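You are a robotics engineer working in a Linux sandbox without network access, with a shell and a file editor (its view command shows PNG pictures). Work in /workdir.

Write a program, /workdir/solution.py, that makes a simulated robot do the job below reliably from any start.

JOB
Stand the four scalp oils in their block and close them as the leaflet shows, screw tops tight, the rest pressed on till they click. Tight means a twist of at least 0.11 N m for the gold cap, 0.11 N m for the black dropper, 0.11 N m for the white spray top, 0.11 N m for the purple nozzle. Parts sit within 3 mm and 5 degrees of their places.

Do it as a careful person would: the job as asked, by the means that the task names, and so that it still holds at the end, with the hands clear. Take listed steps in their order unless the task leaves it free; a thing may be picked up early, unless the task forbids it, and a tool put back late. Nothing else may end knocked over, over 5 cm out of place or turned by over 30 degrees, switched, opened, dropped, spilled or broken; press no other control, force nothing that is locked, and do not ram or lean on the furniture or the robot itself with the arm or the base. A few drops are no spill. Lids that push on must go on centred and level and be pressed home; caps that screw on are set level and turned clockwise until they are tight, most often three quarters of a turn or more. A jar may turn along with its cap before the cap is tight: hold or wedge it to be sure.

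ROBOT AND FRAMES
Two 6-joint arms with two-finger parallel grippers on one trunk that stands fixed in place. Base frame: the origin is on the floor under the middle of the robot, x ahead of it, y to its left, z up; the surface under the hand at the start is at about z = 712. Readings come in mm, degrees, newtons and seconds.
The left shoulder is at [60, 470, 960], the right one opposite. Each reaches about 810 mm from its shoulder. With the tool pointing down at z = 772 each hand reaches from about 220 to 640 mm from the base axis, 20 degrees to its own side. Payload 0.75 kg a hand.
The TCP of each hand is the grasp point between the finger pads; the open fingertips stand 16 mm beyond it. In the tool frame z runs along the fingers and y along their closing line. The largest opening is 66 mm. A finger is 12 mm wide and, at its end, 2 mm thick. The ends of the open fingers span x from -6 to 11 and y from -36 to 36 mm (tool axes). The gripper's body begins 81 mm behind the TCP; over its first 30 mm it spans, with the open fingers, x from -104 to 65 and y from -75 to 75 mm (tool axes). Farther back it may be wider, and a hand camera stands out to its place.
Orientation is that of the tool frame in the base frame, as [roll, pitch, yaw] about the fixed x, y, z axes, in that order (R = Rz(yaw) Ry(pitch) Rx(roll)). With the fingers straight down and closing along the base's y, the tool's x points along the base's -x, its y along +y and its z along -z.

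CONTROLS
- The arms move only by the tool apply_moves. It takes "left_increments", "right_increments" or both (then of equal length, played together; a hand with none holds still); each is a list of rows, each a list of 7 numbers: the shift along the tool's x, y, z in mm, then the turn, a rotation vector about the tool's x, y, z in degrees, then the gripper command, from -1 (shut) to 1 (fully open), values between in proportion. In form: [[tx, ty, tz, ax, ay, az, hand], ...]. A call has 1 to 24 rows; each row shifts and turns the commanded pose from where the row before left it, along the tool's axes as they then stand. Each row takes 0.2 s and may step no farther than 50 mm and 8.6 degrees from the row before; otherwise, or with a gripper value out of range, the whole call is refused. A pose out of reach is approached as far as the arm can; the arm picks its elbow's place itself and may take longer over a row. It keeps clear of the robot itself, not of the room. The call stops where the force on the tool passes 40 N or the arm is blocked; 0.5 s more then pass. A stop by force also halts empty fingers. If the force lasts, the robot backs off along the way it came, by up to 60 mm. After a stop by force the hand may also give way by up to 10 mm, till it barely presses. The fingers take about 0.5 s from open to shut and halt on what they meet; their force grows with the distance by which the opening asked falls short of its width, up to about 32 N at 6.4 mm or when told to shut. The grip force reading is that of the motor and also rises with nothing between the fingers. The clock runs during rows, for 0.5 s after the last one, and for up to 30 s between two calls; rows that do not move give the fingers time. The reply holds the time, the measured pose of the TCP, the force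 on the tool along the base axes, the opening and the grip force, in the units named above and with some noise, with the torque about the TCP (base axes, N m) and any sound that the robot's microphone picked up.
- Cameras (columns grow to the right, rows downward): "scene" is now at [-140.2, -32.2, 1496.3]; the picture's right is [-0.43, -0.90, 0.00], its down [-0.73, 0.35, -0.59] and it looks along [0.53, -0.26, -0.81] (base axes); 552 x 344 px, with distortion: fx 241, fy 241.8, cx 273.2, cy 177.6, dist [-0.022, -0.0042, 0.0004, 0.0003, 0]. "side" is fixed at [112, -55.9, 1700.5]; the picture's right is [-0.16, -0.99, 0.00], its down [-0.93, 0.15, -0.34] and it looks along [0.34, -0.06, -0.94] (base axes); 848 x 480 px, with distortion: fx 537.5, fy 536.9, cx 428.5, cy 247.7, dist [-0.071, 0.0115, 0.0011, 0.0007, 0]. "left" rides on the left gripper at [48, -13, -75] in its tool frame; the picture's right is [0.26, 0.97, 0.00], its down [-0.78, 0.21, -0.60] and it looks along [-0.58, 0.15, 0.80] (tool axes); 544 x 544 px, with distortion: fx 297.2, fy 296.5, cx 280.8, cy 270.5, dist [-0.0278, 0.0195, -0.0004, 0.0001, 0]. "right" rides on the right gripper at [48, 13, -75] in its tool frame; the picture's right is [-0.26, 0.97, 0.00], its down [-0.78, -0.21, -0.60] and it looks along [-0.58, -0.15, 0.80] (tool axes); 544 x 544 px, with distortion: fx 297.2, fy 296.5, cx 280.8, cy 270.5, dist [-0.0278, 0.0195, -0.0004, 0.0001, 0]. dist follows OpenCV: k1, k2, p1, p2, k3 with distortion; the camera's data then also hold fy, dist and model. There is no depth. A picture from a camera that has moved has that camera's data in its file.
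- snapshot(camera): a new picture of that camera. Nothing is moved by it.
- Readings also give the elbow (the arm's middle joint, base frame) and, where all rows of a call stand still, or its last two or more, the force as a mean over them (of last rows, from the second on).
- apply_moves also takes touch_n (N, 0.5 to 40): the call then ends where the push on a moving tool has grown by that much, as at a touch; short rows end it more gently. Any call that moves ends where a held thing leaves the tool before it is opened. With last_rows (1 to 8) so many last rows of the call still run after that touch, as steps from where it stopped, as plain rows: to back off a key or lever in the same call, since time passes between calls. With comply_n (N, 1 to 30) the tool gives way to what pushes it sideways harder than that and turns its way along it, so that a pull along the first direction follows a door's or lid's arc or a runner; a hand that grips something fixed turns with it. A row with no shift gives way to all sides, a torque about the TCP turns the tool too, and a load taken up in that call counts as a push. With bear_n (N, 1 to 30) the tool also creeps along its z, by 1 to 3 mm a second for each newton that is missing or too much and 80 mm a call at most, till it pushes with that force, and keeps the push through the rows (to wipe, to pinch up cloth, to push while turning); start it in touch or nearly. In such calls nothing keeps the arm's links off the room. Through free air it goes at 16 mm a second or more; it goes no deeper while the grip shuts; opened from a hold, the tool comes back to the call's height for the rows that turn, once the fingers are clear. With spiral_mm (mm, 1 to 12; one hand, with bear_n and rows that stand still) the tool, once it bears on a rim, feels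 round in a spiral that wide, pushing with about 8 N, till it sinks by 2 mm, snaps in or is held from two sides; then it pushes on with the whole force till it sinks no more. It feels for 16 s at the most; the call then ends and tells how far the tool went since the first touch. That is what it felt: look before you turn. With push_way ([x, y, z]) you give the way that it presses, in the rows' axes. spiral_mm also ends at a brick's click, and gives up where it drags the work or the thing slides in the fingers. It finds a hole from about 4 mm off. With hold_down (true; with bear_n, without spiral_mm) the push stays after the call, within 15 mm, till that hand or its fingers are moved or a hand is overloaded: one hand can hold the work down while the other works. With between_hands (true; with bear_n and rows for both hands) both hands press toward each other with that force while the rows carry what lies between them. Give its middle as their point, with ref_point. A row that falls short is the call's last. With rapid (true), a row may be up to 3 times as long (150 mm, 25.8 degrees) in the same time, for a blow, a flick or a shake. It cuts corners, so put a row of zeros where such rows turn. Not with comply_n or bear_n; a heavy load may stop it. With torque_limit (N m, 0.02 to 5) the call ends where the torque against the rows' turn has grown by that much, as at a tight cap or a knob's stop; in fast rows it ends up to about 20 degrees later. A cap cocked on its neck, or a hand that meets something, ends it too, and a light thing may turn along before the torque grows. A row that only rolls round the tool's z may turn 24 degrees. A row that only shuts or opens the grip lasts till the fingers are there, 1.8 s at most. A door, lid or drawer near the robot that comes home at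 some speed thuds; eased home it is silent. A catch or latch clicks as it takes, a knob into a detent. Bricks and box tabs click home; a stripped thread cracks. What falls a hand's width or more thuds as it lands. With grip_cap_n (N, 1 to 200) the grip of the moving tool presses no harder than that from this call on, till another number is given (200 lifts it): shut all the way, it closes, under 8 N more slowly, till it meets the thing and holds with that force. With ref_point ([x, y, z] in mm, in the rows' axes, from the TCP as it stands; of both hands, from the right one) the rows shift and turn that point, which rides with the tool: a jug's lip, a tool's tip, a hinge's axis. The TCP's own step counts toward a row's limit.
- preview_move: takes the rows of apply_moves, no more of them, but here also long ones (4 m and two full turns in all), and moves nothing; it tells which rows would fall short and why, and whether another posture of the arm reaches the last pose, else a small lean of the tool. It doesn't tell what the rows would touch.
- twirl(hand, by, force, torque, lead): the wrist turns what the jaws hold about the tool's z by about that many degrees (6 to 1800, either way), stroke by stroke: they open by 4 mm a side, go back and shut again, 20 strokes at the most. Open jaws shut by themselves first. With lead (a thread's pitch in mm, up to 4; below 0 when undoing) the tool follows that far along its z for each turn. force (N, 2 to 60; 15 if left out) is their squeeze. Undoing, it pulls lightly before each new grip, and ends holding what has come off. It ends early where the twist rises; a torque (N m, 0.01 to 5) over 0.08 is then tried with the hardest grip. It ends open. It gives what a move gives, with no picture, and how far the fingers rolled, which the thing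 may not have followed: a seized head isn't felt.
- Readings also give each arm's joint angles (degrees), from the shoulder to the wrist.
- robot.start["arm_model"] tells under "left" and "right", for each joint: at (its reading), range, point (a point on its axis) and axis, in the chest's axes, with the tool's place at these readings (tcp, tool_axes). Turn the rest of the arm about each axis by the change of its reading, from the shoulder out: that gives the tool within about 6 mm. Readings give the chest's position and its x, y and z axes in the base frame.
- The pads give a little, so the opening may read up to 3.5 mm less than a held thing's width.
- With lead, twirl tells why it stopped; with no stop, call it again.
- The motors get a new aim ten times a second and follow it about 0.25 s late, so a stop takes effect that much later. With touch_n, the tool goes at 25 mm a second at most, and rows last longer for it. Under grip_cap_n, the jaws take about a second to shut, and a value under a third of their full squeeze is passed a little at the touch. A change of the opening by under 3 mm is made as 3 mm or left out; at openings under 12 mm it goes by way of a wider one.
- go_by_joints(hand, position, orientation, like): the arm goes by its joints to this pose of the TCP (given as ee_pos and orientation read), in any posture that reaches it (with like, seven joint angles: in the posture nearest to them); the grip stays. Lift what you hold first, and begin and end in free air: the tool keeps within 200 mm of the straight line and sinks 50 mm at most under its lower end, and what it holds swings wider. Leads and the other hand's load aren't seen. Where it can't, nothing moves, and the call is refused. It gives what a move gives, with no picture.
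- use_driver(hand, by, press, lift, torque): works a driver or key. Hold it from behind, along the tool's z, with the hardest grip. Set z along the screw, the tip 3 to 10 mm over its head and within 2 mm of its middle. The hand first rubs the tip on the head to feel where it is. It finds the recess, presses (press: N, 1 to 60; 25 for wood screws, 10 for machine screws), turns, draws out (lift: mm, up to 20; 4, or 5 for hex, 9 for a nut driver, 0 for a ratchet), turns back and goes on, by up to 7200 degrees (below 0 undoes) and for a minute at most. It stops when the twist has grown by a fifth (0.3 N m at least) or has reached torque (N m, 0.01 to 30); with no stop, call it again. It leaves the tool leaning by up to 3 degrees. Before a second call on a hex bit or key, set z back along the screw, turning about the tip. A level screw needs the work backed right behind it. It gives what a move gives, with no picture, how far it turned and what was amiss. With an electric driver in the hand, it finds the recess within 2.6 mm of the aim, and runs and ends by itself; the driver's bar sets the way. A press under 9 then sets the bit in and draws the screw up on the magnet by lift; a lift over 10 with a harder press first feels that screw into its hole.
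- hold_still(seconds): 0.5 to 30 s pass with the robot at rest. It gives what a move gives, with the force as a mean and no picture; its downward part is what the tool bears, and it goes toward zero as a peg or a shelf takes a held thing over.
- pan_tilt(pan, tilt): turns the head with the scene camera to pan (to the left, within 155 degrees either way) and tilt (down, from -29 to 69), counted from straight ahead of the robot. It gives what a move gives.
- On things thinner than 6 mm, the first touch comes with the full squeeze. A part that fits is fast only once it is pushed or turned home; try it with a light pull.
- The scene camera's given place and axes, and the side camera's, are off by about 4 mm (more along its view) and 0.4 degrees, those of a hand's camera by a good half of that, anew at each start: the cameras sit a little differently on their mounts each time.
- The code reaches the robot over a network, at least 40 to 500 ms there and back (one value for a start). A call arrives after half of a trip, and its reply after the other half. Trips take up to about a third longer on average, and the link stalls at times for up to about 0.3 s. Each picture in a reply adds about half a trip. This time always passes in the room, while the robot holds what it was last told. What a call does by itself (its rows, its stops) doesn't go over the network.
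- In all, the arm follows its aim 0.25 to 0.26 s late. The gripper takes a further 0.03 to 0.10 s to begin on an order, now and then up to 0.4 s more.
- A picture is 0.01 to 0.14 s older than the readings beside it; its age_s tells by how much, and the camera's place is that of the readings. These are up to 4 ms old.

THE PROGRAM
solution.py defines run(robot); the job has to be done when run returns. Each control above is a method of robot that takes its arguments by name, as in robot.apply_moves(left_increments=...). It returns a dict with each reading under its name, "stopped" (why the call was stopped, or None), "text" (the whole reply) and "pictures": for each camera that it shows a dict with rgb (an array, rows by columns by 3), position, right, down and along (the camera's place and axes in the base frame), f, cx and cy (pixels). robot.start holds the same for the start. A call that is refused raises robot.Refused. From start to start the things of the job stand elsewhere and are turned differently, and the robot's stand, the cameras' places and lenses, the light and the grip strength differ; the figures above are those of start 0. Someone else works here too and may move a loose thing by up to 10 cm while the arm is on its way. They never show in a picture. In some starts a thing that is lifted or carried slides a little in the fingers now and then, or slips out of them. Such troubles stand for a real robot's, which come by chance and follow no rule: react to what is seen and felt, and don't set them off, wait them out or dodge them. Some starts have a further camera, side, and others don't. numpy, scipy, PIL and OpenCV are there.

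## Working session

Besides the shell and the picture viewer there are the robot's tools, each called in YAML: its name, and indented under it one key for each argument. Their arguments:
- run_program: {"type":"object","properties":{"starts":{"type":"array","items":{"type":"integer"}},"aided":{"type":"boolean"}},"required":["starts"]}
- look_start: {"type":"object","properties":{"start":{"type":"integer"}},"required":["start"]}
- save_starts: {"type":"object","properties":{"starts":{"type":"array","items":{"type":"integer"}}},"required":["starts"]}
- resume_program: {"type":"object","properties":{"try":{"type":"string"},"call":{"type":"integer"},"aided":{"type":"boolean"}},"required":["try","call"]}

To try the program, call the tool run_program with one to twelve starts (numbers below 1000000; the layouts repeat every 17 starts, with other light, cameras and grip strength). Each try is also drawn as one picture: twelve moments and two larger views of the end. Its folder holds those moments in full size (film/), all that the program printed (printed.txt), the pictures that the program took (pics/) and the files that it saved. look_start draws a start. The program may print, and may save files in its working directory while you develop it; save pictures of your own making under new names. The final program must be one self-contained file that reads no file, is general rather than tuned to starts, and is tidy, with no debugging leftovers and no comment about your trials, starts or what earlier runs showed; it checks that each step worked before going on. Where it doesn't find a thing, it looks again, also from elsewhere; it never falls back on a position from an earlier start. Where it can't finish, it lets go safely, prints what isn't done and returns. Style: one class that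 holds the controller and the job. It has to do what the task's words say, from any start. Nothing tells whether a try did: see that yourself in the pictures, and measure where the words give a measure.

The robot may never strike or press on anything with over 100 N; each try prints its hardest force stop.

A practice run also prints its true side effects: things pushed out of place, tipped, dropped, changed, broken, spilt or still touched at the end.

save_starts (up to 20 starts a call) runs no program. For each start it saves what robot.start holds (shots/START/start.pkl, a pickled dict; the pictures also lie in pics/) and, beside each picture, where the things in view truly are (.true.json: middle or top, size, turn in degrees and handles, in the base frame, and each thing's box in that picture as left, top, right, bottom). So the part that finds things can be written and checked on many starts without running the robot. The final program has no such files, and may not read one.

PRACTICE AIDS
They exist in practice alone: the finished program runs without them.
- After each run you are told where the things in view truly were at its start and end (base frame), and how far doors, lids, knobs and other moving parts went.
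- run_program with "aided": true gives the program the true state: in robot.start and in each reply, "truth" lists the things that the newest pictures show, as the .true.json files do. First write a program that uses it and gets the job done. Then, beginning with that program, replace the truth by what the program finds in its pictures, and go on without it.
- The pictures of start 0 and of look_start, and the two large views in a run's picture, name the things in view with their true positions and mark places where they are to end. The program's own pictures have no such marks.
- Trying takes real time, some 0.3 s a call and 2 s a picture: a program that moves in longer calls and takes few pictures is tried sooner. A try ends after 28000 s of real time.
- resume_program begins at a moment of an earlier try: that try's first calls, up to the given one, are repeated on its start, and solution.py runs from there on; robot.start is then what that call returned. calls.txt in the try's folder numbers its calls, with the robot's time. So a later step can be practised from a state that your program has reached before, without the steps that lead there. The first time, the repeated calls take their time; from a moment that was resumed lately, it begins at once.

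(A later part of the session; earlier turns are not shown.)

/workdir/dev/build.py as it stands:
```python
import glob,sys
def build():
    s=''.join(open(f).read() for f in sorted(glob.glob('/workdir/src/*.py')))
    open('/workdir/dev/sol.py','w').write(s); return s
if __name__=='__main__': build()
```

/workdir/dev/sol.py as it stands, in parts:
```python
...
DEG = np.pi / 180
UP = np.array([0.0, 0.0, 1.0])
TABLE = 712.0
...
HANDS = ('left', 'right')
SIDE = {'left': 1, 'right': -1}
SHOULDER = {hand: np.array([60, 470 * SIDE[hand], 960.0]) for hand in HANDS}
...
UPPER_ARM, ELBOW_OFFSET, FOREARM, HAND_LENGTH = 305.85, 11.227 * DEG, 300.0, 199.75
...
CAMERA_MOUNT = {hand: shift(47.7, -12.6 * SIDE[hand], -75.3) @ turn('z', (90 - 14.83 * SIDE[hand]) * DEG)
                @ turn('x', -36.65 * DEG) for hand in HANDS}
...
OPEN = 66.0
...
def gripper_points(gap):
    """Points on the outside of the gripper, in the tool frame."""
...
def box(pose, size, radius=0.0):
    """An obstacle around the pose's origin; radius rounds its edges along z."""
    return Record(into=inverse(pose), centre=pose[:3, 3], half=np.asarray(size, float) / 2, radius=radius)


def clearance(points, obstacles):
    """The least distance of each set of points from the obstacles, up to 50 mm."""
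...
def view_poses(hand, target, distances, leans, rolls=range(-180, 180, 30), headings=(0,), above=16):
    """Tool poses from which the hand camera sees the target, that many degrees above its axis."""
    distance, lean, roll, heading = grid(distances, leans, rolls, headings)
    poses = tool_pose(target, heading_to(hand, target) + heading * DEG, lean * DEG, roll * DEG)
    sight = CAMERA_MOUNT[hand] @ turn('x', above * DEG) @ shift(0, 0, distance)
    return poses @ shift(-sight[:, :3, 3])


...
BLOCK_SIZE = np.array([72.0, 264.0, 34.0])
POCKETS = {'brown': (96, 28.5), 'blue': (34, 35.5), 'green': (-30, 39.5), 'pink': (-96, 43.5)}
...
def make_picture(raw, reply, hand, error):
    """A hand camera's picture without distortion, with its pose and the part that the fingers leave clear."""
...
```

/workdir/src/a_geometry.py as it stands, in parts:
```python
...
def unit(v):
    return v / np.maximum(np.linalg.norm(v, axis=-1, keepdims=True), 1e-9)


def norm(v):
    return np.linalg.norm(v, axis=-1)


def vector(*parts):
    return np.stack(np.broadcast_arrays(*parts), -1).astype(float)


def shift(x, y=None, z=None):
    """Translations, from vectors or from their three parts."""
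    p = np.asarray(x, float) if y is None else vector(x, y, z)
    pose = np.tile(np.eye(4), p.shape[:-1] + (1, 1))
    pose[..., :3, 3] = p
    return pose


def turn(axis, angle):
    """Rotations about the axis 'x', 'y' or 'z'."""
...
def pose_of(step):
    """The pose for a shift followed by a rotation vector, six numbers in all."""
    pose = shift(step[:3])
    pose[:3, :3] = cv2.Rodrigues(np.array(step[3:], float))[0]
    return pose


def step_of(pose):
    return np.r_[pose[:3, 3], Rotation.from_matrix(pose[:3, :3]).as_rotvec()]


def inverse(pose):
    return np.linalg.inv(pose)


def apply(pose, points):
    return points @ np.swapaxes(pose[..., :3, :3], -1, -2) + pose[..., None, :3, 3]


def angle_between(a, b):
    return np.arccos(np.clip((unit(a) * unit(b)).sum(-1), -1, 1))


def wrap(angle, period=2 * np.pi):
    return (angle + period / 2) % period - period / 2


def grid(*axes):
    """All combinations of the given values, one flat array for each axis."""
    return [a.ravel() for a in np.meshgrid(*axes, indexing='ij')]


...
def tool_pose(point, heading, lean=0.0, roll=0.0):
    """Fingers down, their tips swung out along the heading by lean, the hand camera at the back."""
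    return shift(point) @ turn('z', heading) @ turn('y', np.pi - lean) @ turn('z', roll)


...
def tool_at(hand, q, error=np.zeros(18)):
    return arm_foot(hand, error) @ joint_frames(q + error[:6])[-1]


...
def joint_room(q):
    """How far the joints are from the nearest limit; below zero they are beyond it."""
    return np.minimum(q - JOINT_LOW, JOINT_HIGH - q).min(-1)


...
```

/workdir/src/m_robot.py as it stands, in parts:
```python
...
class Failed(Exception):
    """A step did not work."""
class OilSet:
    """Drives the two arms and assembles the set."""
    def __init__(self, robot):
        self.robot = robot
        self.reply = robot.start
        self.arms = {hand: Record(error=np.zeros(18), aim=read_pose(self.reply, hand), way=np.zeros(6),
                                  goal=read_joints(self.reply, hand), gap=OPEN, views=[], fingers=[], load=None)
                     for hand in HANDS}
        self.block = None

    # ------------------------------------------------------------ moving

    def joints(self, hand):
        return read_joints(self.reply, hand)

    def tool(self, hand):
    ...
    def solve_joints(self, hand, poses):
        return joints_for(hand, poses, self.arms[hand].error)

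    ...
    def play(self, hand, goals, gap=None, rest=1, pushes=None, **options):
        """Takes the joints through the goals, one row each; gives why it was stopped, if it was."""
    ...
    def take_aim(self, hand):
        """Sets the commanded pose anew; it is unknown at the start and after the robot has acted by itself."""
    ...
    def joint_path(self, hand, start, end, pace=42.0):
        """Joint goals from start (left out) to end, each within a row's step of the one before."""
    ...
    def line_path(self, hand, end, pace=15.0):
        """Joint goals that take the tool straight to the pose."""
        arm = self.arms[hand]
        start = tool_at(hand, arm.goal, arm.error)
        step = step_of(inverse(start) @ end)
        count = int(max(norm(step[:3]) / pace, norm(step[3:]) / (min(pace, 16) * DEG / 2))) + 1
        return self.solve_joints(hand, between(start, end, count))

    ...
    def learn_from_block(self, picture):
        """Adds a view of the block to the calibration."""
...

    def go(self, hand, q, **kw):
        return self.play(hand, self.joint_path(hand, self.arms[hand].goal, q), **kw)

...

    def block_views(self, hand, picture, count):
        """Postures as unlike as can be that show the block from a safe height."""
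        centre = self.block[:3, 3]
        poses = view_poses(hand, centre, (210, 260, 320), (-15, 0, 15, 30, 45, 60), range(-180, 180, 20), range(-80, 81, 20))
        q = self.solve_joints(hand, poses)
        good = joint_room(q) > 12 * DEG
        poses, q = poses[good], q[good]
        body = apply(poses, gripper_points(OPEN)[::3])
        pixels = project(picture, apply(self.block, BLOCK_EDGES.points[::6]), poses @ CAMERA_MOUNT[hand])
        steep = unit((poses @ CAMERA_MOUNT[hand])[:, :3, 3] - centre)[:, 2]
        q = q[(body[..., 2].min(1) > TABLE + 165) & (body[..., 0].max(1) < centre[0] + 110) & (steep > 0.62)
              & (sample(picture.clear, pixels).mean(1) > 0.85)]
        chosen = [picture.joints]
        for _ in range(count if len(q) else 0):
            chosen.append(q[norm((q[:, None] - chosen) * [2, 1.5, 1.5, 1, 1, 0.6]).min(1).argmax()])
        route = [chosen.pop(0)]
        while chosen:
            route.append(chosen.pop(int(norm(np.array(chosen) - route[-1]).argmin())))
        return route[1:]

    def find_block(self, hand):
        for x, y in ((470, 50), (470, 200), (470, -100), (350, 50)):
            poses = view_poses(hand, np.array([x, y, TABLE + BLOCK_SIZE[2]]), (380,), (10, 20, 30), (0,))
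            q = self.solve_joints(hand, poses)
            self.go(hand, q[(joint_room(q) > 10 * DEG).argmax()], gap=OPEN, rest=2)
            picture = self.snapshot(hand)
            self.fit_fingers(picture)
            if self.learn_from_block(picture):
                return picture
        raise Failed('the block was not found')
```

View /workdir/tmp/a.png

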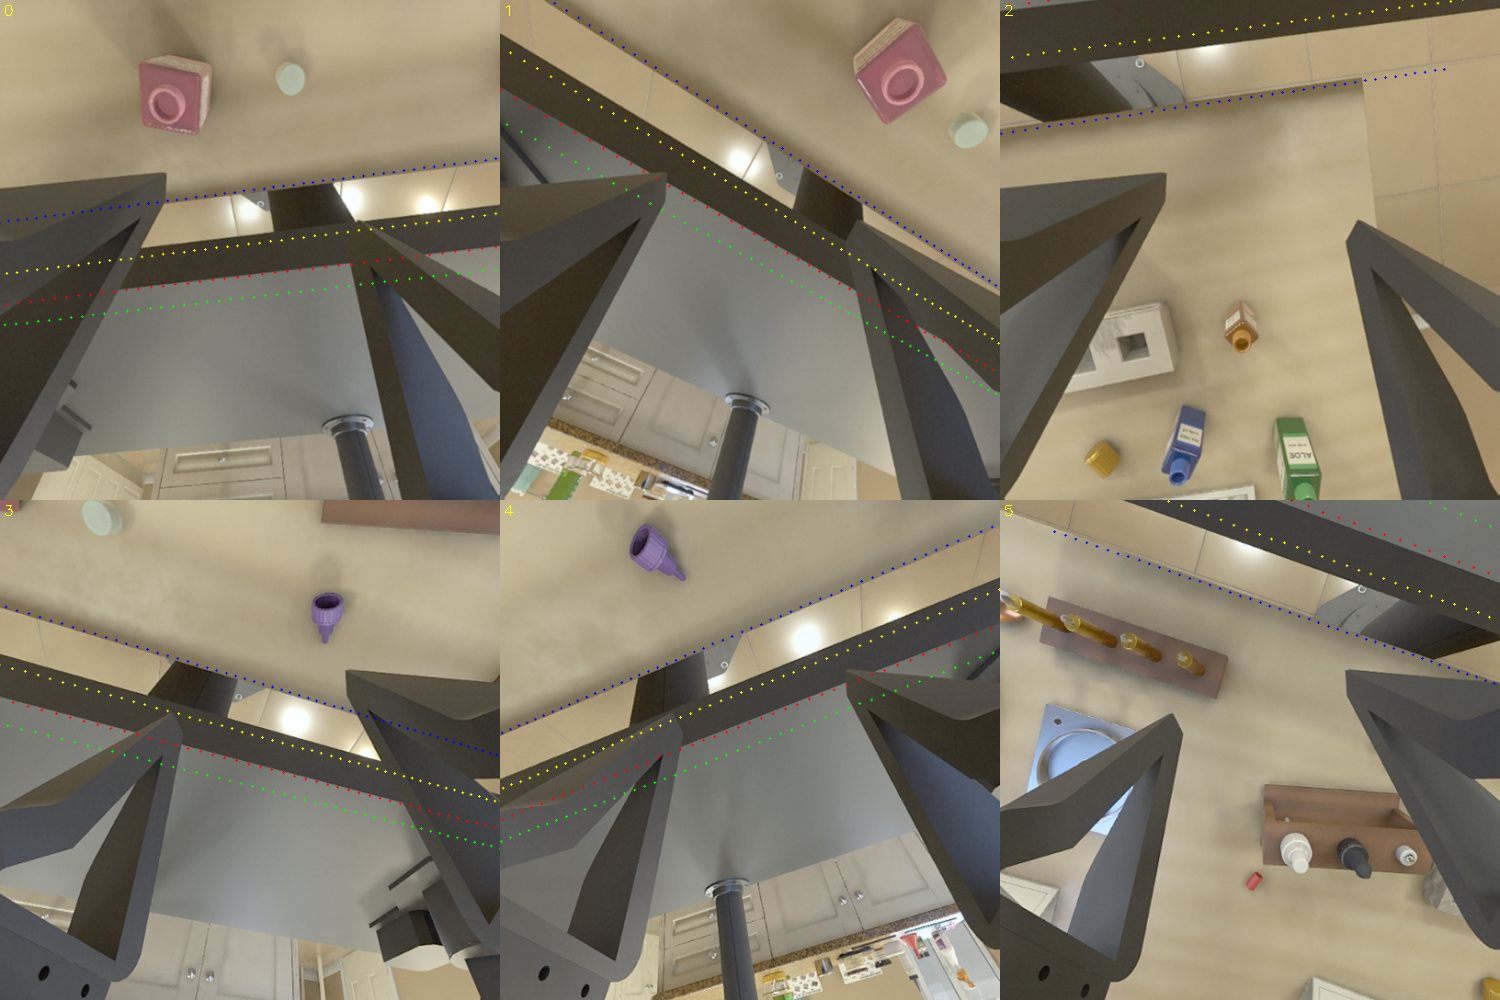

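```bash
cd /workdir; cat > src/d_parts.py <<'E'


# ---------------------------------------------------------------- the parts

PAD_X, PAD_HALF, TIP = 3.5, 4.9, 16.0


def piece(*rings, corner=None):
    """A convex solid from rings of (height, half width): round, or square with that corner radius."""
    angles = np.arange(48) * 7.5 * DEG + 1e-3
    circle = vector(np.cos(angles), np.sin(angles), 0)
    points = np.concatenate([(circle * half if corner is None else np.sign(circle) * (half - corner) + circle * corner)
                             + z * UP for z, half in rings])
    (low, _), (high, _), half = rings[0], rings[-1], max(half for _, half in rings)
    return Record(points=points, middle=(low + high) / 2, size=(2 * half, 2 * half, high - low),
                  radius=half if corner is None else corner)


def hold(width, above, pasts, square=False, headings=(0,), cost=0.0):
    """A way to grip a part: the fingertips stay `above` its base and reach `past` its axis."""
    return Record(width=width, above=above, pasts=pasts, square=square, headings=headings, cost=cost)


def make_part(name, pieces, holds, lying, weight=0.1, squeeze=8.0, stands=True):
    """A part with its origin on its axis; lying gives the origin's height and the axis' tilt on the table."""
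    points = np.concatenate([p.points for p in pieces])
    return Record(name=name, pieces=pieces, holds=holds, lying=lying, weight=weight, squeeze=squeeze, stands=stands,
                  points=points[::6], low=points[:, 2].min(), high=points[:, 2].max(), square=holds[0].square,
                  pose=None, state=None)


def make_bottle(name, width, height, neck):
    shoulder, half = height - 14, width / 2
    body = piece((0, half - 1), (1, half), (shoulder - 3, half), (shoulder, half - 3), corner=3)
    holds = [hold(width, shoulder - 24, (9,), square=True),
             hold(neck, shoulder + 2.5, (6,), square=True, headings=range(0, 90, 15), cost=2.5)]
    return make_part(name + ' bottle', [body, piece((shoulder, neck / 2), (height, neck / 2))], holds,
                     (half, 90), weight=width ** 2 * shoulder * 1e-5)


def make_parts():
    return {
        'brown': make_bottle('brown', 27, 80, 18),
        'blue': make_bottle('blue', 34, 80, 18),
        'green': make_bottle('green', 38, 96, 20),
        'pink': make_bottle('pink', 42, 100, 22),
        'plug': make_part('roller ball plug', [piece((-8, 6), (0, 6)), piece((0, 8), (9, 8), (10.5, 6.5)),
                                               piece((10.5, 4.3), (12.7, 3.3), (14, 1.3))],
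                          [hold(16, 2, (5,))], (8, 90)),
        'gold': make_part('gold cap', [piece((0, 13), (30, 13), (32, 11.5))], [hold(26, 9, (9,))], (13, 90)),
        'dropper': make_part('black dropper', [piece((-54, 2), (0, 3)), piece((0, 13), (15, 13), (16, 12)),
                                               piece((16, 6.3), (35, 6.8), (43, 3))],
                             [hold(26, 2.5, (7,))], (13, 79), stands=False),
        'spray': make_part('white spray top', [piece((-68, 1.5), (0, 1.5)), piece((0, 14), (15, 14), (16, 13)),
                                               piece((16, 9), (20, 9)), piece((20, 6.8), (35, 6.8), (36, 6))],
                           [hold(28, 2.5, (7,))], (14, 80), stands=False),
        'cover': make_part('clear spray cover', [piece((0, 12), (23.5, 11.7), (25, 10.5))], [hold(24, 6, (8,))],
                           (12, 90), squeeze=4.0),
        'nozzle': make_part('purple nozzle', [piece((0, 15), (15, 15), (16, 14)), piece((16, 9), (32, 7.3)),
                                              piece((32, 3.5), (45, 3.5), (48, 1.5))],
                            [hold(30, 2.5, (7,))], (19.4, 110)),
        'tip': make_part('red tip cap', [piece((0, 6.8), (20, 6.8), (21, 5.8))], [hold(13.6, 6, (3, 4.5))], (6.8, 90)),
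    }


def solids(part, pose):
    return [box(pose @ shift(0, 0, p.middle), p.size, p.radius) for p in part.pieces]


def standing_pose(part, x, y, yaw=0.0, level=TABLE):
    return shift(x, y, level - part.low) @ turn('z', yaw)


def lying_pose(part, x, y, yaw):
    """The part on its side with its middle over (x, y) and its top toward yaw."""
    height, tilt = part.lying
    return (shift(x, y, TABLE + height) @ turn('z', yaw) @ shift(-(part.low + part.high) / 2, 0, 0)
            @ turn('y', tilt * DEG))


def middle_of(part, pose=None):
    return ((part.pose if pose is None else pose) @ [0, 0, (max(part.low, -8) + part.high) / 2, 1])[..., :3]


def grasps_of(part):
    """The kinds of grasp; each holds the tool's poses in the part's frame that the part's symmetry makes alike."""
    grasps = []
    for way in part.holds:
        copies = np.arange(0, 360, 90 if way.square else 15)
        for lean, past, heading in itertools.product(np.arange(-135, 136, 5) * DEG, way.pasts, way.headings):
            height = way.above + past * max(np.cos(lean), 0) + PAD_HALF * abs(np.sin(lean))
            poses = tool_pose([0, 0, height], (heading + copies) * DEG, lean) @ shift(-PAD_X, 0, past - TIP)
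            grasps.append(Record(poses=poses, hold=way, lean=lean, cost=way.cost + (max(way.pasts) - past) / 3))
    return grasps


def ramp(value, scale):
    return (np.maximum(value, 0) / scale) ** 2


def strain(q):
    """What a posture costs: near its limits, stretched out or with a straight wrist the arm is less exact."""
    room = joint_room(q)
    cost = ramp(10 * DEG - room, 7 * DEG) + ramp(60 * DEG - q[..., 2], 16 * DEG) + ramp(35 * DEG - q[..., 4], 16 * DEG)
    return np.where(room > 0, cost, np.inf)


def crowding(poses, gap, obstacles):
    """What it costs to have the gripper this near to things; only the fingertips may come very near."""
    points = gripper_points(gap)
    tips = clearance(apply(poses, points[points[:, 2] > -10]), obstacles)
    body = clearance(apply(poses, points[points[:, 2] <= -10]), obstacles)
    return np.where((tips > 0.8) & (body > 4), ramp(3 - tips, 2.5) + ramp(16 - body, 8), np.inf)
E
python3 - <<'E'
s=open('/workdir/src/m_robot.py').read()
a=s.index("    def go(self"); b=s.index("    def block_views")
s=s[:a]+s[b:]
s=s.replace("        self.block = None\n","        self.block = None\n        self.parts = make_parts()\n        self.fixtures = {'robot': box(shift(-130, 0, 735), (604, 1500, 200))}\n        for hand in HANDS:\n            self.fixtures[hand] = box(shift(SHOULDER[hand] - 60 * UP), (190, 190, 220), 95)\n        self.active = None\n",1)
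s=s.replace("self.go(hand, q[(joint_room(q) > 10 * DEG).argmax()], gap=OPEN, rest=2)","self.travel(hand, q[(joint_room(q) > 10 * DEG).argmax()], gap=OPEN)")
open('/workdir/src/m_robot.py','w').write(s)
E
cat > src/n_plan.py <<'E'

    # ------------------------------------------------------------ planning

    def obstacles(self, *but):
        """Everything known on and around the table, without the given parts."""
        things = [box(shift(500, 0, TABLE - 50), (2000, 3000, 100))] + list(self.fixtures.values())
        if self.block is not None:
            things.append(box(self.block @ shift(0, 0, -BLOCK_SIZE[2] / 2), BLOCK_SIZE))
        for part in self.parts.values():
            if part.pose is not None and part.state != 'held' and not any(part is other for other in but):
                things += solids(part, part.pose)
        return things

    def posture_cost(self, hand, poses, gap, obstacles, rise):
        """The cost of each tool pose, which must also be reachable that much higher."""
        cost = np.where(poses[:, 2, 2] < 0.1, 0.0, np.inf)
        for height, weight in ((0, 1.0), (rise, 0.4)):
            live = np.isfinite(cost)
            cost[live] += weight * strain(self.solve_joints(hand, shift(0, 0, height) @ poses[live]))
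        live = np.isfinite(cost)
        cost[live] += crowding(poses[live], gap, obstacles)
        return cost + ramp(np.arccos(np.clip(-poses[:, 2, 2], -1, 1)), 55 * DEG)

    def grasp_costs(self, part, grasps, places, rise):
        """For each place, hand and kind of grasp: the cost of its best copy, and which copy that is."""
        costs = np.full((len(places), len(HANDS), len(grasps), 24), np.inf)
        obstacles = self.obstacles(part)
        for way in part.holds:
            kinds = [k for k, grasp in enumerate(grasps) if grasp.hold is way]
            poses = np.array(places)[:, None, None] @ np.array([grasps[k].poses for k in kinds])
            level = np.abs(poses[..., 2, 1]) < 0.1
            for h, hand in enumerate(HANDS):
                cost = np.full(level.shape, np.inf)
                cost[level] = self.posture_cost(hand, poses[level], way.width + 12, obstacles, rise)
                costs[:, h][:, kinds, :cost.shape[2]] = cost
        return costs.min(-1), costs.argmin(-1)

    def free_spots(self, part, count=12):
        """Open places on the table around the block, spread out."""
        spots = apply(self.block, vector(*grid(np.arange(-200, 101, 20), np.arange(-380, 321, 20)), -14))
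        room = clearance(spots[:, None] + vector(*grid((-30, 30), (-30, 30)), 0), self.obstacles(part)[1:])
        spots, chosen = spots[room >= min(45, np.percentile(room, 85))], []
        while len(chosen) < min(count, len(spots)):
            apart = norm(spots[:, None] - chosen).min(1) if chosen else -norm(spots - [330, 0, TABLE])
            chosen.append(spots[apart.argmax()])
        return np.array(chosen)

    def plan(self, part, goal, rise):
        """The first transfer on the cheapest way to the goal, by way of the table if need be."""
        grasps = grasps_of(part)
        places, states = [part.pose, goal], [part.state, 'set']
        costs, copies = map(np.concatenate, zip(self.grasp_costs(part, grasps, [part.pose], self.rise_of(part)),
                                                self.grasp_costs(part, grasps, [goal], rise)))
        extra = np.array([grasp.cost for grasp in grasps]) + 4.0
        if (costs[0] + costs[1] + extra).min() > 9:
            for x, y, _ in self.free_spots(part):
                if part.stands:
                    yaws = np.arange(0, 90 if part.square else 1, 30) * DEG
                    places += [standing_pose(part, x, y, yaw) for yaw in yaws]
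                    states += ['standing'] * len(yaws)
                if part.state == 'lying':
                    places += [lying_pose(part, x, y, yaw) for yaw in np.arange(0, 360, 20) * DEG]
                    states += ['lying'] * 18
            if len(places) > 2:
                more = self.grasp_costs(part, grasps, places[2:], 50)
                costs, copies = np.concatenate([costs, more[0]]), np.concatenate([copies, more[1]])
        steps = np.array([(cost + costs + extra).min((1, 2)) for cost in costs])
        left = np.where(np.arange(len(places)) == 1, 0, np.inf)
        for _ in range(2):
            left = np.minimum(left, (steps + left).min(1))
        to = 1 + (steps[0] + left)[1:].argmin()
        if not np.isfinite(steps[0, to] + left[to]):
            raise Failed(f'no way was found to move the {part.name}')
        h, k = np.unravel_index((costs[0] + costs[to] + extra).argmin(), costs[0].shape)
        grasp = grasps[k].poses[copies[0, h, k]]
        return Record(hand=HANDS[h], hold=grasps[k].hold, lean=grasps[k].lean, grasp=grasp, state=states[to],
                      place=places[to] @ grasps[k].poses[copies[to, h, k]] @ inverse(grasp), cost=steps[0, to] + left[to])

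    def rise_of(self, part):
        """How far the part must be lifted to come free."""
        return 15 - part.low if part.state in ('racked', 'set') and part.low < -20 else 45

    # ------------------------------------------------------------ going places

    def carried_points(self, hand):
        arm = self.arms[hand]
        points = gripper_points(arm.gap if arm.load is None else arm.load.hold.width)
        return points if arm.load is None else np.r_[points, apply(arm.load.pose, arm.load.part.points)]

    def keep_upright(self, hand, goals):
        """Turns the tool about the wrist so that the bottle in it stays upright."""
        arm = self.arms[hand]
        poses = tool_at(hand, goals, arm.error) @ shift(0, 0, -HAND_LENGTH)
        axes = poses[:, :3, :3] @ arm.load.pose[:3, 2]
        righting = Rotation.from_rotvec(unit(np.cross(axes, UP)) * angle_between(axes, UP)[:, None])
        poses[:, :3, :3] = righting.as_matrix() @ poses[:, :3, :3]
        return self.solve_joints(hand, poses @ shift(0, 0, HAND_LENGTH))

    def raised(self, hand, q, height):
        """The posture with the tool that much higher, drawn in toward the shoulder if that is out of reach."""
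        pose = shift(0, 0, height) @ tool_at(hand, q, self.arms[hand].error)
        inward = -np.array([np.cos(q[0]), np.sin(q[0]), 0])
        options = self.solve_joints(hand, shift(inward * np.arange(0, 60, 10)[:, None]) @ pose)
        good = (joint_room(options) > 0) & (np.abs(options - q).max(1) < 70 * DEG)
        return options[good.argmax()] if good.any() else q - [0, min(height / 400, 0.5), 0, 0, 0, 0]

    def route(self, hand, end):
        """Joint goals to the end posture that pass over everything on the table."""
        arm, points, obstacles = self.arms[hand], self.carried_points(hand), self.obstacles()
        upright = arm.load is not None and arm.load.part.square and arm.load.upright
        lowest = [apply(tool_at(hand, q, arm.error), points)[:, 2].min() for q in (arm.goal, end)]
        needed = min(25, clearance(apply(tool_at(hand, np.array([arm.goal, end]), arm.error), points), obstacles).min() - 4)
        best = None
        for level, pull in itertools.product((135, 165, 210, 270), (0, 25)):
            ups = [self.raised(hand, q, TABLE + level - low) if low < TABLE + level else q
                   for q, low in zip((arm.goal, end), lowest)]
            middle = (ups[0] + ups[1]) / 2 + np.array([0, -pull, pull, 0, 0, 0]) * DEG
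            stations = [arm.goal, ups[0], *([middle] if pull else []), ups[1], end]
            legs = [self.joint_path(hand, a, b) for a, b in zip(stations, stations[1:]) if np.abs(a - b).max() > 1e-6]
            goals = np.concatenate(legs or [[end]])
            if upright:
                goals[:-1] = self.keep_upright(hand, goals)[:-1]
            fine = np.r_[goals, (goals[1:] + goals[:-1]) / 2]
            room = clearance(apply(tool_at(hand, fine, arm.error), points), obstacles).min()
            smooth = np.abs(np.diff(np.r_[[arm.goal], goals], axis=0)).max() < 45 * DEG
            score = room if smooth and joint_room(goals).min() > -3 * DEG else -np.inf
            if best is None or score > best[0]:
                best = (score, goals)
            if score >= needed:
                break
        if best[0] < min(needed, 6):
            raise Failed('no free way for the arm')
        return best[1]

    def travel(self, hand, end, gap=None, rest=1):
        """Takes the arm to a posture, after the other one has made room."""
        if self.active not in (None, hand):
            self.park(self.active)
        self.active = hand
        if self.play(hand, self.route(hand, end), gap=gap, rest=rest):
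            self.take_aim(hand)
            raise Failed('the arm was stopped on its way')

    def park(self, hand):
        self.active = None
        self.travel(hand, self.solve_joints(hand, tool_pose(SHOULDER[hand] + [240, 20 * SIDE[hand], 60], 0)), rest=0)
        self.active = None

    def slide(self, hand, pose, pace=15.0, **options):
        """Moves the tool straight to the pose."""
        return self.play(hand, self.line_path(hand, pose, pace), **options)

    def settle(self, hand, pose, point=(0, 0, 12), tolerance=0.9, tries=5):
        """Repeats the aim until the given point of the tool is where the pose puts it."""
        arm, point = self.arms[hand], np.r_[point, 1]
        goal = self.solve_joints(hand, pose)
        for _ in range(tries):
            off = ((self.tool(hand) - pose) @ point)[:3]
            if norm(off * [1, 1, 0.7]) < tolerance:
                break
            arm.goal, arm.way = goal, np.clip((goal - self.joints(hand)) / (0.06 * DEG), -1, 1)
            self.play(hand, [goal], rest=0)
        return norm(((self.tool(hand) - pose) @ point)[:3])
E
cat > src/o_act.py <<'E'

    # ------------------------------------------------------------ picking and placing

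    def grip(self, hand, gap):
        self.play(hand, [], gap=gap, rest=2)

    def hover(self, grasp):
        """The tool's pose before and after a grasp."""
        return shift(0, 0, 35) @ grasp @ shift(0, 0, -25)

    def pick(self, part, move):
        hand, way = move.hand, move.hold
        arm, rise = self.arms[hand], self.rise_of(part)
        self.travel(hand, self.solve_joints(hand, self.hover(part.pose @ move.grasp)), gap=OPEN)
        self.refresh(part, hand)
        tool = part.pose @ move.grasp
        self.slide(hand, shift(0, 0, 20) @ tool, gap=way.width + 12, rest=0)
        self.slide(hand, tool, pace=7, rest=0)
        self.settle(hand, tool)
        self.grip(hand, way.width - part.squeeze)
        gap = self.reply[hand + '_finger_gap']
        if not way.width - 4.5 < gap < way.width + 2:
            raise Failed(f'the {part.name} was not gripped')
        arm.load = Record(part=part, hold=way, pose=in_fingers(inverse(self.tool(hand)) @ part.pose, move.grasp),
                          upright=part.state != 'lying', gap=gap)
        part.state = 'held'
        self.slide(hand, shift(0, 0, rise) @ tool, pace=10)

    def bring(self, hand, place, rise):
        """Carries the held part to that far above the place."""
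        load = self.arms[hand].load
        above = shift(0, 0, rise) @ place @ inverse(load.pose)
        self.travel(hand, self.solve_joints(hand, above))

    def lower(self, hand, place, start=5.0, beyond=1.5):
        """Lowers the held part onto its place; gives how far above it the part came to rest."""
        load = self.arms[hand].load
        tool = place @ inverse(load.pose)
        foot = (load.pose @ [0, 0, load.part.low, 1])[:3]
        self.slide(hand, shift(0, 0, start) @ tool, pace=10, rest=0)
        self.settle(hand, shift(0, 0, start) @ tool, foot)
        self.slide(hand, shift(0, 0, -beyond) @ tool, pace=4)
        return (self.tool(hand) @ load.pose - place)[2, 3]

    def release(self, hand, state):
        arm = self.arms[hand]
        load, tool = arm.load, self.tool(hand)
        load.part.pose, load.part.state, arm.load = tool @ load.pose, state, None
        arm.goal, arm.way = self.joints(hand), np.zeros(6)
        self.play(hand, [arm.goal], rest=0)
        self.grip(hand, load.hold.width + 12)
        self.slide(hand, self.hover(tool), pace=10)
E
cat >> src/d_parts.py <<'E'


def in_fingers(pose, grasp):
    """A part's pose in the tool frame once the closing pads have centred it and squared it up."""
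    wanted = inverse(grasp)
    slip = step_of(pose @ grasp) * [1, 0, 1, 0, 1, 0]
    return pose_of(slip) @ wanted
E
cat > dev/probe.py <<'E'
from dv import *
NAMES={'brown square bottle':'brown','blue square bottle':'blue','green square bottle':'green','pink square bottle':'pink','roller ball plug':'plug','gold cap':'gold','black dropper':'dropper','white spray top':'spray','clear spray cover':'cover','purple nozzle':'nozzle','red tip cap':'tip'}
def true_pose(part,t):
    y=np.radians(t['yaw'])
    if t['tilt']>30: R=turn('z',y-np.pi/2)@turn('y',np.radians(t['tilt'])); state='lying'
    else: R=turn('z',y); state='standing'
    T=shift(t['centre'])@R@shift(0,0,-(part.low+part.high)/2)
    if state=='lying' and t['centre'][2]<740: T[2,3]=TABLE+part.lying[0]
    elif state=='standing' and abs(T[2,3]+part.low-TABLE)<2: T[2,3]=TABLE-part.low
    elif abs(T[2,3]-792)<1.5 and not part.square: T[2,3]=792; state='racked'
    return T,state
def set_truth(s,tr,W=np.eye(4)):
    for n,k in NAMES.items():
        if n in tr: T,s.parts[k].state=true_pose(s.parts[k],tr[n]); s.parts[k].pose=W@T
    if 'dropper stand' in tr:
        t=tr['dropper stand']; s.fixtures['stand']=box(W@shift(t['centre'])@turn('z',np.radians(t['yaw'])),t['size'])
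    s.fixtures['leaflet']=box(s.block@shift(320,0,100),(300,900,270)); s.fixtures['kit']=box(s.block@shift(0,-775,15),(600,600,100))
def layout(n):
    import json; tr={}
    for f in glob.glob(f'/workdir/shots/{n%17}/pics/*.true.json'):
        j=json.load(open(f))
        for t in (j if isinstance(j,list) else j['things']): tr[t['name']]=t
    return tr
class Probe(OilSet):
    tag=''
    def __init__(s,robot): super().__init__(robot); s.log=[]; s.tr={}
    def snapshot(s,hand,tag=None):
        r=s.robot.snapshot(camera=hand); raw=r['pictures'][hand]
        s.log.append(dict(hand=hand,raw=dict(raw),reply={k:v for k,v in s.reply.items() if k not in('pictures','truth','arm_model','text')},truth=r.get('truth'),tag=tag or s.tag,load={h:a.load and (a.load.part.name,a.load.pose) for h,a in s.arms.items()},error={h:a.error.copy() for h,a in s.arms.items()},block=s.block))
        s.seen={t['name']:t for t in r.get('truth') or []}; s.tr.update(s.seen)
        return make_picture(raw,s.reply,hand,s.arms[hand].error)
    def W(s): return s.block@inverse(shift(*s.tr['marble bottle block']['centre'][:2],746))
    def truth(s,key,hand=None):
        n=[n for n,k in NAMES.items() if k==key][0]
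        for cam in ([hand] if hand else [])+['scene']:
            if cam=='scene': s.seen={t['name']:t for t in s.robot.snapshot(camera=cam)['truth']}
            else: s.snapshot(cam,key)
            if n in s.seen: t=s.seen[n]; return dict(centre=t['centre'],yaw=t['yaw'],tilt=t['tilt'],z=t['foot_top_z'])
    def refresh(s,part,hand):
        key=[k for k,p in s.parts.items() if p is part][0]; t=s.truth(key,hand)
        if t:
            T,st=true_pose(part,t); T=s.W()@T
            if st=='lying' or part.square:
                d=step_of(inverse(part.pose)@T)
                if st!='lying': T=T@turn('z',wrap(d[5],np.pi/2)-d[5])
                part.pose=T
            else: part.pose=part.pose.copy(); part.pose[:3,3]=T[:3,3]
    def setup(s,n=8):
        s.tag='block'
        for h in HANDS: s.take_aim(h); s.park(h)
        for h in HANDS:
            p=s.find_block(h)
            for q in s.block_views(h,p,n): s.travel(h,q,rest=2); s.learn_from_block(s.snapshot(h))
        s.tag=''
    def save(s,name):
        d={k:v for k,v in s.__dict__.items() if k not in('robot','log','reply')}
        import copy; d['arms']={h:Record(**{**a.__dict__,'views':[],'fingers':[]}) for h,a in s.arms.items()}
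        pickle.dump(d,open(f'/workdir/tmp/state_{name}.pkl','wb')); print('saved',name,'t',s.reply['time_s'])
    def load(s,name):
        s.__dict__.update(pickle.load(open(f'/workdir/tmp/state_{name}.pkl','rb'))); new=make_parts()
        for k,p in s.parts.items(): p.__dict__.update({a:b for a,b in new[k].__dict__.items() if a not in('pose','state')})
    def dump(s): pickle.dump(s.log,open('log.pkl','wb'))
E
python3 dev/build.py; cat > tmp/t6.py <<'E'
import sys; sys.path.insert(0,'dev')
from probe import *
st=pickle.load(open('shots/0/start.pkl','rb'))
for n in map(int,sys.argv[1:] or range(17)):
    tr=layout(n); s=OilSet(Record(start=st)); s.block=shift(*tr['marble bottle block']['centre'][:2],746); set_truth(s,tr); P=s.parts; out=[]; t0=time.time()
    for k,on,dz in [(k,None,0) for k in POCKETS]+[('plug','brown',80),('gold','brown',68),('dropper','blue',68),('spray','green',84),('cover','spray',16),('nozzle','pink',88),('tip','nozzle',32)]:
        p=P[k]; goal=s.block@shift(0,POCKETS[k][0],-26) if on is None else P[on].pose@shift(0,0,dz); txt=k+':'
        if p.pose is None: txt+='?'; p.state='set'
        for i in range(4):
            if p.state=='set': break
            try: m=s.plan(p,goal,max(40,25-p.low))
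            except Failed: txt+='FAIL'; break
            txt+='%s%d%s%s'%(m.hand[0].upper(),round(m.lean/DEG),'n' if m.hold is not p.holds[0] else '','(%.0f)'%m.cost if i==0 else ''); p.pose,p.state=m.place,m.state
            if m.state!='set': txt+='>'+m.state[0]+'>'
        p.pose=goal; p.state='set'; out.append(txt)
    print(n,'%.0fs'%(time.time()-t0),' '.join(out))
E
python3 tmp/t6.py
```

```text
0 17s brown:L-30(5) blue:L-40n(10) green:R40(6) pink:R-55n(13) plug:R-50(9) gold:R-50(9) dropper:R-40(6) spray:R-30(5) cover:R-30(5) nozzle:R110(10)>l>R-60 tip:R-90(7)
1 4s brown:L0(4) blue:L-5(4) green:L-15(4) pink:L35(5) plug:R-20(8)>s>L0 gold:L-45(5) dropper:FAIL spray:R-40(5) cover:R-40(5) nozzle:L-55(7) tip:R55(6)
2 14s brown:L-5(4) blue:L0(4) green:L0(4) pink:L-10(4) plug:L-30(5) gold:L55(6) dropper:L-45(6) spray:R-40(5) cover:L-5(5) nozzle:R-110(10)>l>R-60 tip:R115(13)>l>R-60Traceback (most recent call last):
  File "/workdir/tmp/t6.py", line 5, in <module>
    tr=layout(n); s=OilSet(Record(start=st)); s.block=shift(*tr['marble bottle block']['centre'][:2],746); set_truth(s,tr); P=s.parts; out=[]; t0=time.time()
                                                             ~~^^^^^^^^^^^^^^^^^^^^^^^
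KeyError: 'marble bottle block'
```

```bash
cd /workdir; python3 - <<'E'
s=open('dev/probe.py').read()
s+='''    def show(s,hand,tag,dist=(170,),n=2):
        """other camera looks at the held part from the side"""
        load=s.arms[hand].load; other=HANDS[1-HANDS.index(hand)]; act=s.active
        T=s.tool(hand)@load.pose; mid=(T@[0,0,(load.part.low+load.part.high)/2,1])[:3]; s.snapshot(hand,'own '+tag)
        poses=view_poses(other,mid,dist,(20,35,50,65,80),range(-180,180,30),range(-60,61,15),above=20); q=s.solve_joints(other,poses)
        mine=apply(s.tool(hand),gripper_points(30)); obs=s.obstacles()+[box(shift(p),(30,30,30)) for p in mine[::4]]
        ok=(joint_room(q)>5*DEG); poses,q=poses[ok],q[ok]; ok=clearance(apply(poses,gripper_points(66)),obs)>25; poses,q=poses[ok],q[ok]
        d=unit((poses@CAMERA_MOUNT[other])[:,:3,3]-mid); c=abs(d@T[:3,2])+.5*abs(d@s.tool(hand)[:3,1])
        if len(c):
            s.active=None; s.fixtures.update({i:b for i,b in enumerate(obs[-len(mine[::4]):])}); s.travel(other,q[c.argmin()],rest=2); s.snapshot(other,'side '+tag); s.park(other)
            s.fixtures={k:v for k,v in s.fixtures.items() if isinstance(k,str)}; s.active=act
    def f(s,h): return np.array(s.reply.get(h+'_mean force',s.reply[h+'_ft_force']))
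    def sound(s): return [l for l in s.reply['text'].split('\\n') if not l.startswith(('left','right','time_s','chest','head'))]
'''
open('dev/probe.py','w').write(s)
E
cat > solution.py <<'E'
import sys; sys.path.insert(0,'/workdir/dev')
from probe import *
def run(robot):
    s=Probe(robot)
    try:
        s.setup(); set_truth(s,{**layout(5),**s.tr},s.W()); s.save('cal'); P=s.parts
        for k in POCKETS:
            goal=s.block@shift(0,POCKETS[k][0],-29); m=s.plan(P[k],goal,50); s.pick(P[k],m); l=s.arms[m.hand].load
            print(k,m.hand,round(m.lean/DEG),'gap',l.gap,s.reply[m.hand+'_grip_force'],step_of(l.pose@m.grasp)); s.snapshot(m.hand,'held '+k)
            s.bring(m.hand,m.place,50); s.snapshot(m.hand,'over '+k); print('  off',(s.tool(m.hand)-tool_at(m.hand,s.arms[m.hand].goal,s.arms[m.hand].error))[:3,3])
            print('  rest',s.lower(m.hand,m.place,33),s.f(m.hand),s.sound()); s.release(m.hand,'set'); print('  ',s.truth(k,m.hand),(inverse(s.W())@P[k].pose)[:3,3])
        s.save('bottles')
    finally: s.dump()
E
```

```text
(no output)
```

run_program:
  starts: [5]
  aided: true

```text
start 5: the program crashed; ended at 184 s after 84 calls; force stops 0; side effects: none; picture: runs/010_start5/film.png
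truly, at the start (base frame, mm): brown square bottle middle [444.0, 304.0, 752.0], turned 31.0 degrees; blue square bottle middle [570.0, 216.0, 752.0], turned 146.0 degrees; green square bottle middle [618.0, 338.0, 760.0], turned -14.0 degrees; pink square bottle middle [317.0, 157.0, 762.0], turned -107.0 degrees; roller ball plug middle [409.0, -142.0, 795.0], turned 13.0 degrees; gold cap middle [590.0, 107.0, 724.0], turned -65.0 degrees; black dropper middle [422.0, -196.0, 787.0], turned 13.0 degrees; white spray top middle [435.0, -249.0, 776.0], turned 13.0 degrees; clear spray cover middle [313.0, 62.0, 724.0], turned 140.0 degrees; purple nozzle middle [290.0, -161.0, 723.0], turned -65.0 degrees; red tip cap middle [530.0, -261.0, 719.0], turned 71.0 degrees; dropper stand middle [422.0, -196.0, 752.0], turned -77.0 degrees; marble bottle block middle [446.0, 90.0, 729.0], turned -90.0 degrees; brass leg middle [296.0, -400.0, 765.0], turned 0.0 degrees; brass leg middle [296.0, -450.0, 765.0], turned 0.0 degrees
truly, at the end (base frame, mm): brown square bottle middle [446.0, 186.0, 760.0], turned 0.0 degrees; blue square bottle middle [447.0, 123.0, 760.0], turned 90.0 degrees; green square bottle middle [618.0, 338.0, 760.0], turned -14.0 degrees; pink square bottle middle [317.0, 157.0, 762.0], turned -107.0 degrees; roller ball plug middle [409.0, -142.0, 795.0], turned 13.0 degrees; gold cap middle [590.0, 107.0, 724.0], turned -65.0 degrees; black dropper middle [422.0, -196.0, 787.0], turned 13.0 degrees; white spray top middle [435.0, -249.0, 776.0], turned 13.0 degrees; clear spray cover middle [313.0, 62.0, 724.0], turned 140.0 degrees; purple nozzle middle [290.0, -161.0, 723.0], turned -65.0 degrees; red tip cap middle [530.0, -261.0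, 719.0], turned 71.0 degrees; marble bottle block middle [446.0, 90.0, 729.0], turned -90.0 degrees; brass leg middle [296.0, -500.0, 765.0], turned 0.0 degrees; brass leg middle [296.0, -450.0, 765.0], turned 0.0 degrees; brass leg middle [296.0, -550.0, 765.0], turned 0.0 degrees; brass leg middle [296.0, -400.0, 765.0], turned 0.0 degrees
saved cal t 116.8
brown left 0 gap 26.5 22.3 [-0.35  0.   -1.33  0.    0.    0.  ]
  off [-0.78 -3.35 -0.84]
  rest 3.0113615429951324 [-1.7  0.5 12.7] []
   {'centre': [446.0, 186.0, 760.0], 'yaw': 0.0, 'tilt': 0, 'z': [720.0, 800.0]} [446.66 185.94 720.01]
blue left -25 gap 33.5 22.4 [-1.55  0.    0.47  0.   -0.01  0.  ]
  off [-0.91  0.06 -0.51]
  rest 3.136413874000368 [-5.9  5.6 12.8] []
   {'centre': [447.0, 123.0, 760.0], 'yaw': 90.0, 'tilt': 0, 'z': [720.0, 800.0]} [446.29 123.11 720.14]
Traceback (most recent call last):
  File "solution.py", line 8, in run
    goal=s.block@shift(0,POCKETS[k][0],-29); m=s.plan(P[k],goal,50); s.pick(P[k],m); l=s.arms[m.hand].load
                                               ~~~~~~^^^^^^^^^^^^^^
  File "/workdir/dev/sol.py", line 817, in plan
    raise Failed(f'no way was found to move the {part.name}')
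sol.Failed: no way was found to move the green bottle
```

```bash
cd /workdir; cat >> src/n_plan.py <<'E'

    def viewpoint(self, hand, target, distance, toward, avoid=()):
        """The posture and its cost for a look at the target, as nearly as may be from the direction toward."""
        poses = view_poses(hand, target, distance * np.array([0.85, 1, 1.2]), range(-45, 76, 15), range(-180, 180, 30),
                           range(-90, 91, 30))
        q = self.solve_joints(hand, poses)
        eyes = (poses @ CAMERA_MOUNT[hand])[:, :3, 3] - target
        cost = (strain(q) + ramp(angle_between(eyes, np.array(toward, float)), 9 * DEG) + ramp(norm(eyes) - distance, distance / 5)
                + 0.3 * norm(q - self.arms[hand].goal))
        live = np.isfinite(cost)
        body = apply(poses[live], gripper_points(OPEN))
        cost[live] += np.where(clearance(body, self.obstacles() + list(avoid)) > 30, 0, np.inf)
        return q[cost.argmin()], cost.min()
E
cat > solution.py <<'E'
import sys; sys.path.insert(0,'/workdir/dev')
from probe import *
def run(robot):
    s=Probe(robot)
    try:
        s.setup(); s.tag='survey'; C=s.block[:3,3]
        avoid=[box(shift(500,0,TABLE),(2000,3000,280)),box(s.block@shift(390,0,0),(600,3000,560))]
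        St=[]
        for y in (300,95,-110,-320):
            for x,tw in ((20,(-.55,0,1)),(-40,(.15,0,1))):
                t=C+[x,y,-34]; o=[(s.viewpoint(h,t,330,tw,avoid),h) for h in HANDS]; (q,c),h=min(o,key=lambda a:a[0][1]); St.append((h,q,c))
        print([(h[0],round(float(c),1)) for h,q,c in St])
        for h,q,c in sorted(St,key=lambda a:a[0]==s.active,reverse=True):
            s.travel(h,q,gap=14,rest=2); s.snapshot(h); T=tool_at(h,q,s.arms[h].error); cam=T@CAMERA_MOUNT[h]
            a=-np.array([np.cos(q[0]),np.sin(q[0]),0]); 
            for d in (a*30,np.cross(UP,a)*30):
                s.slide(h,shift(d)@T,30,rest=2); s.snapshot(h)
        s.tr.update({t['name']:t for t in robot.snapshot(camera='scene')['truth']}); pickle.dump(s.tr,open('tr.pkl','wb'))
    finally: s.dump()
E
python3 dev/build.py
```

```text
(no output)
```

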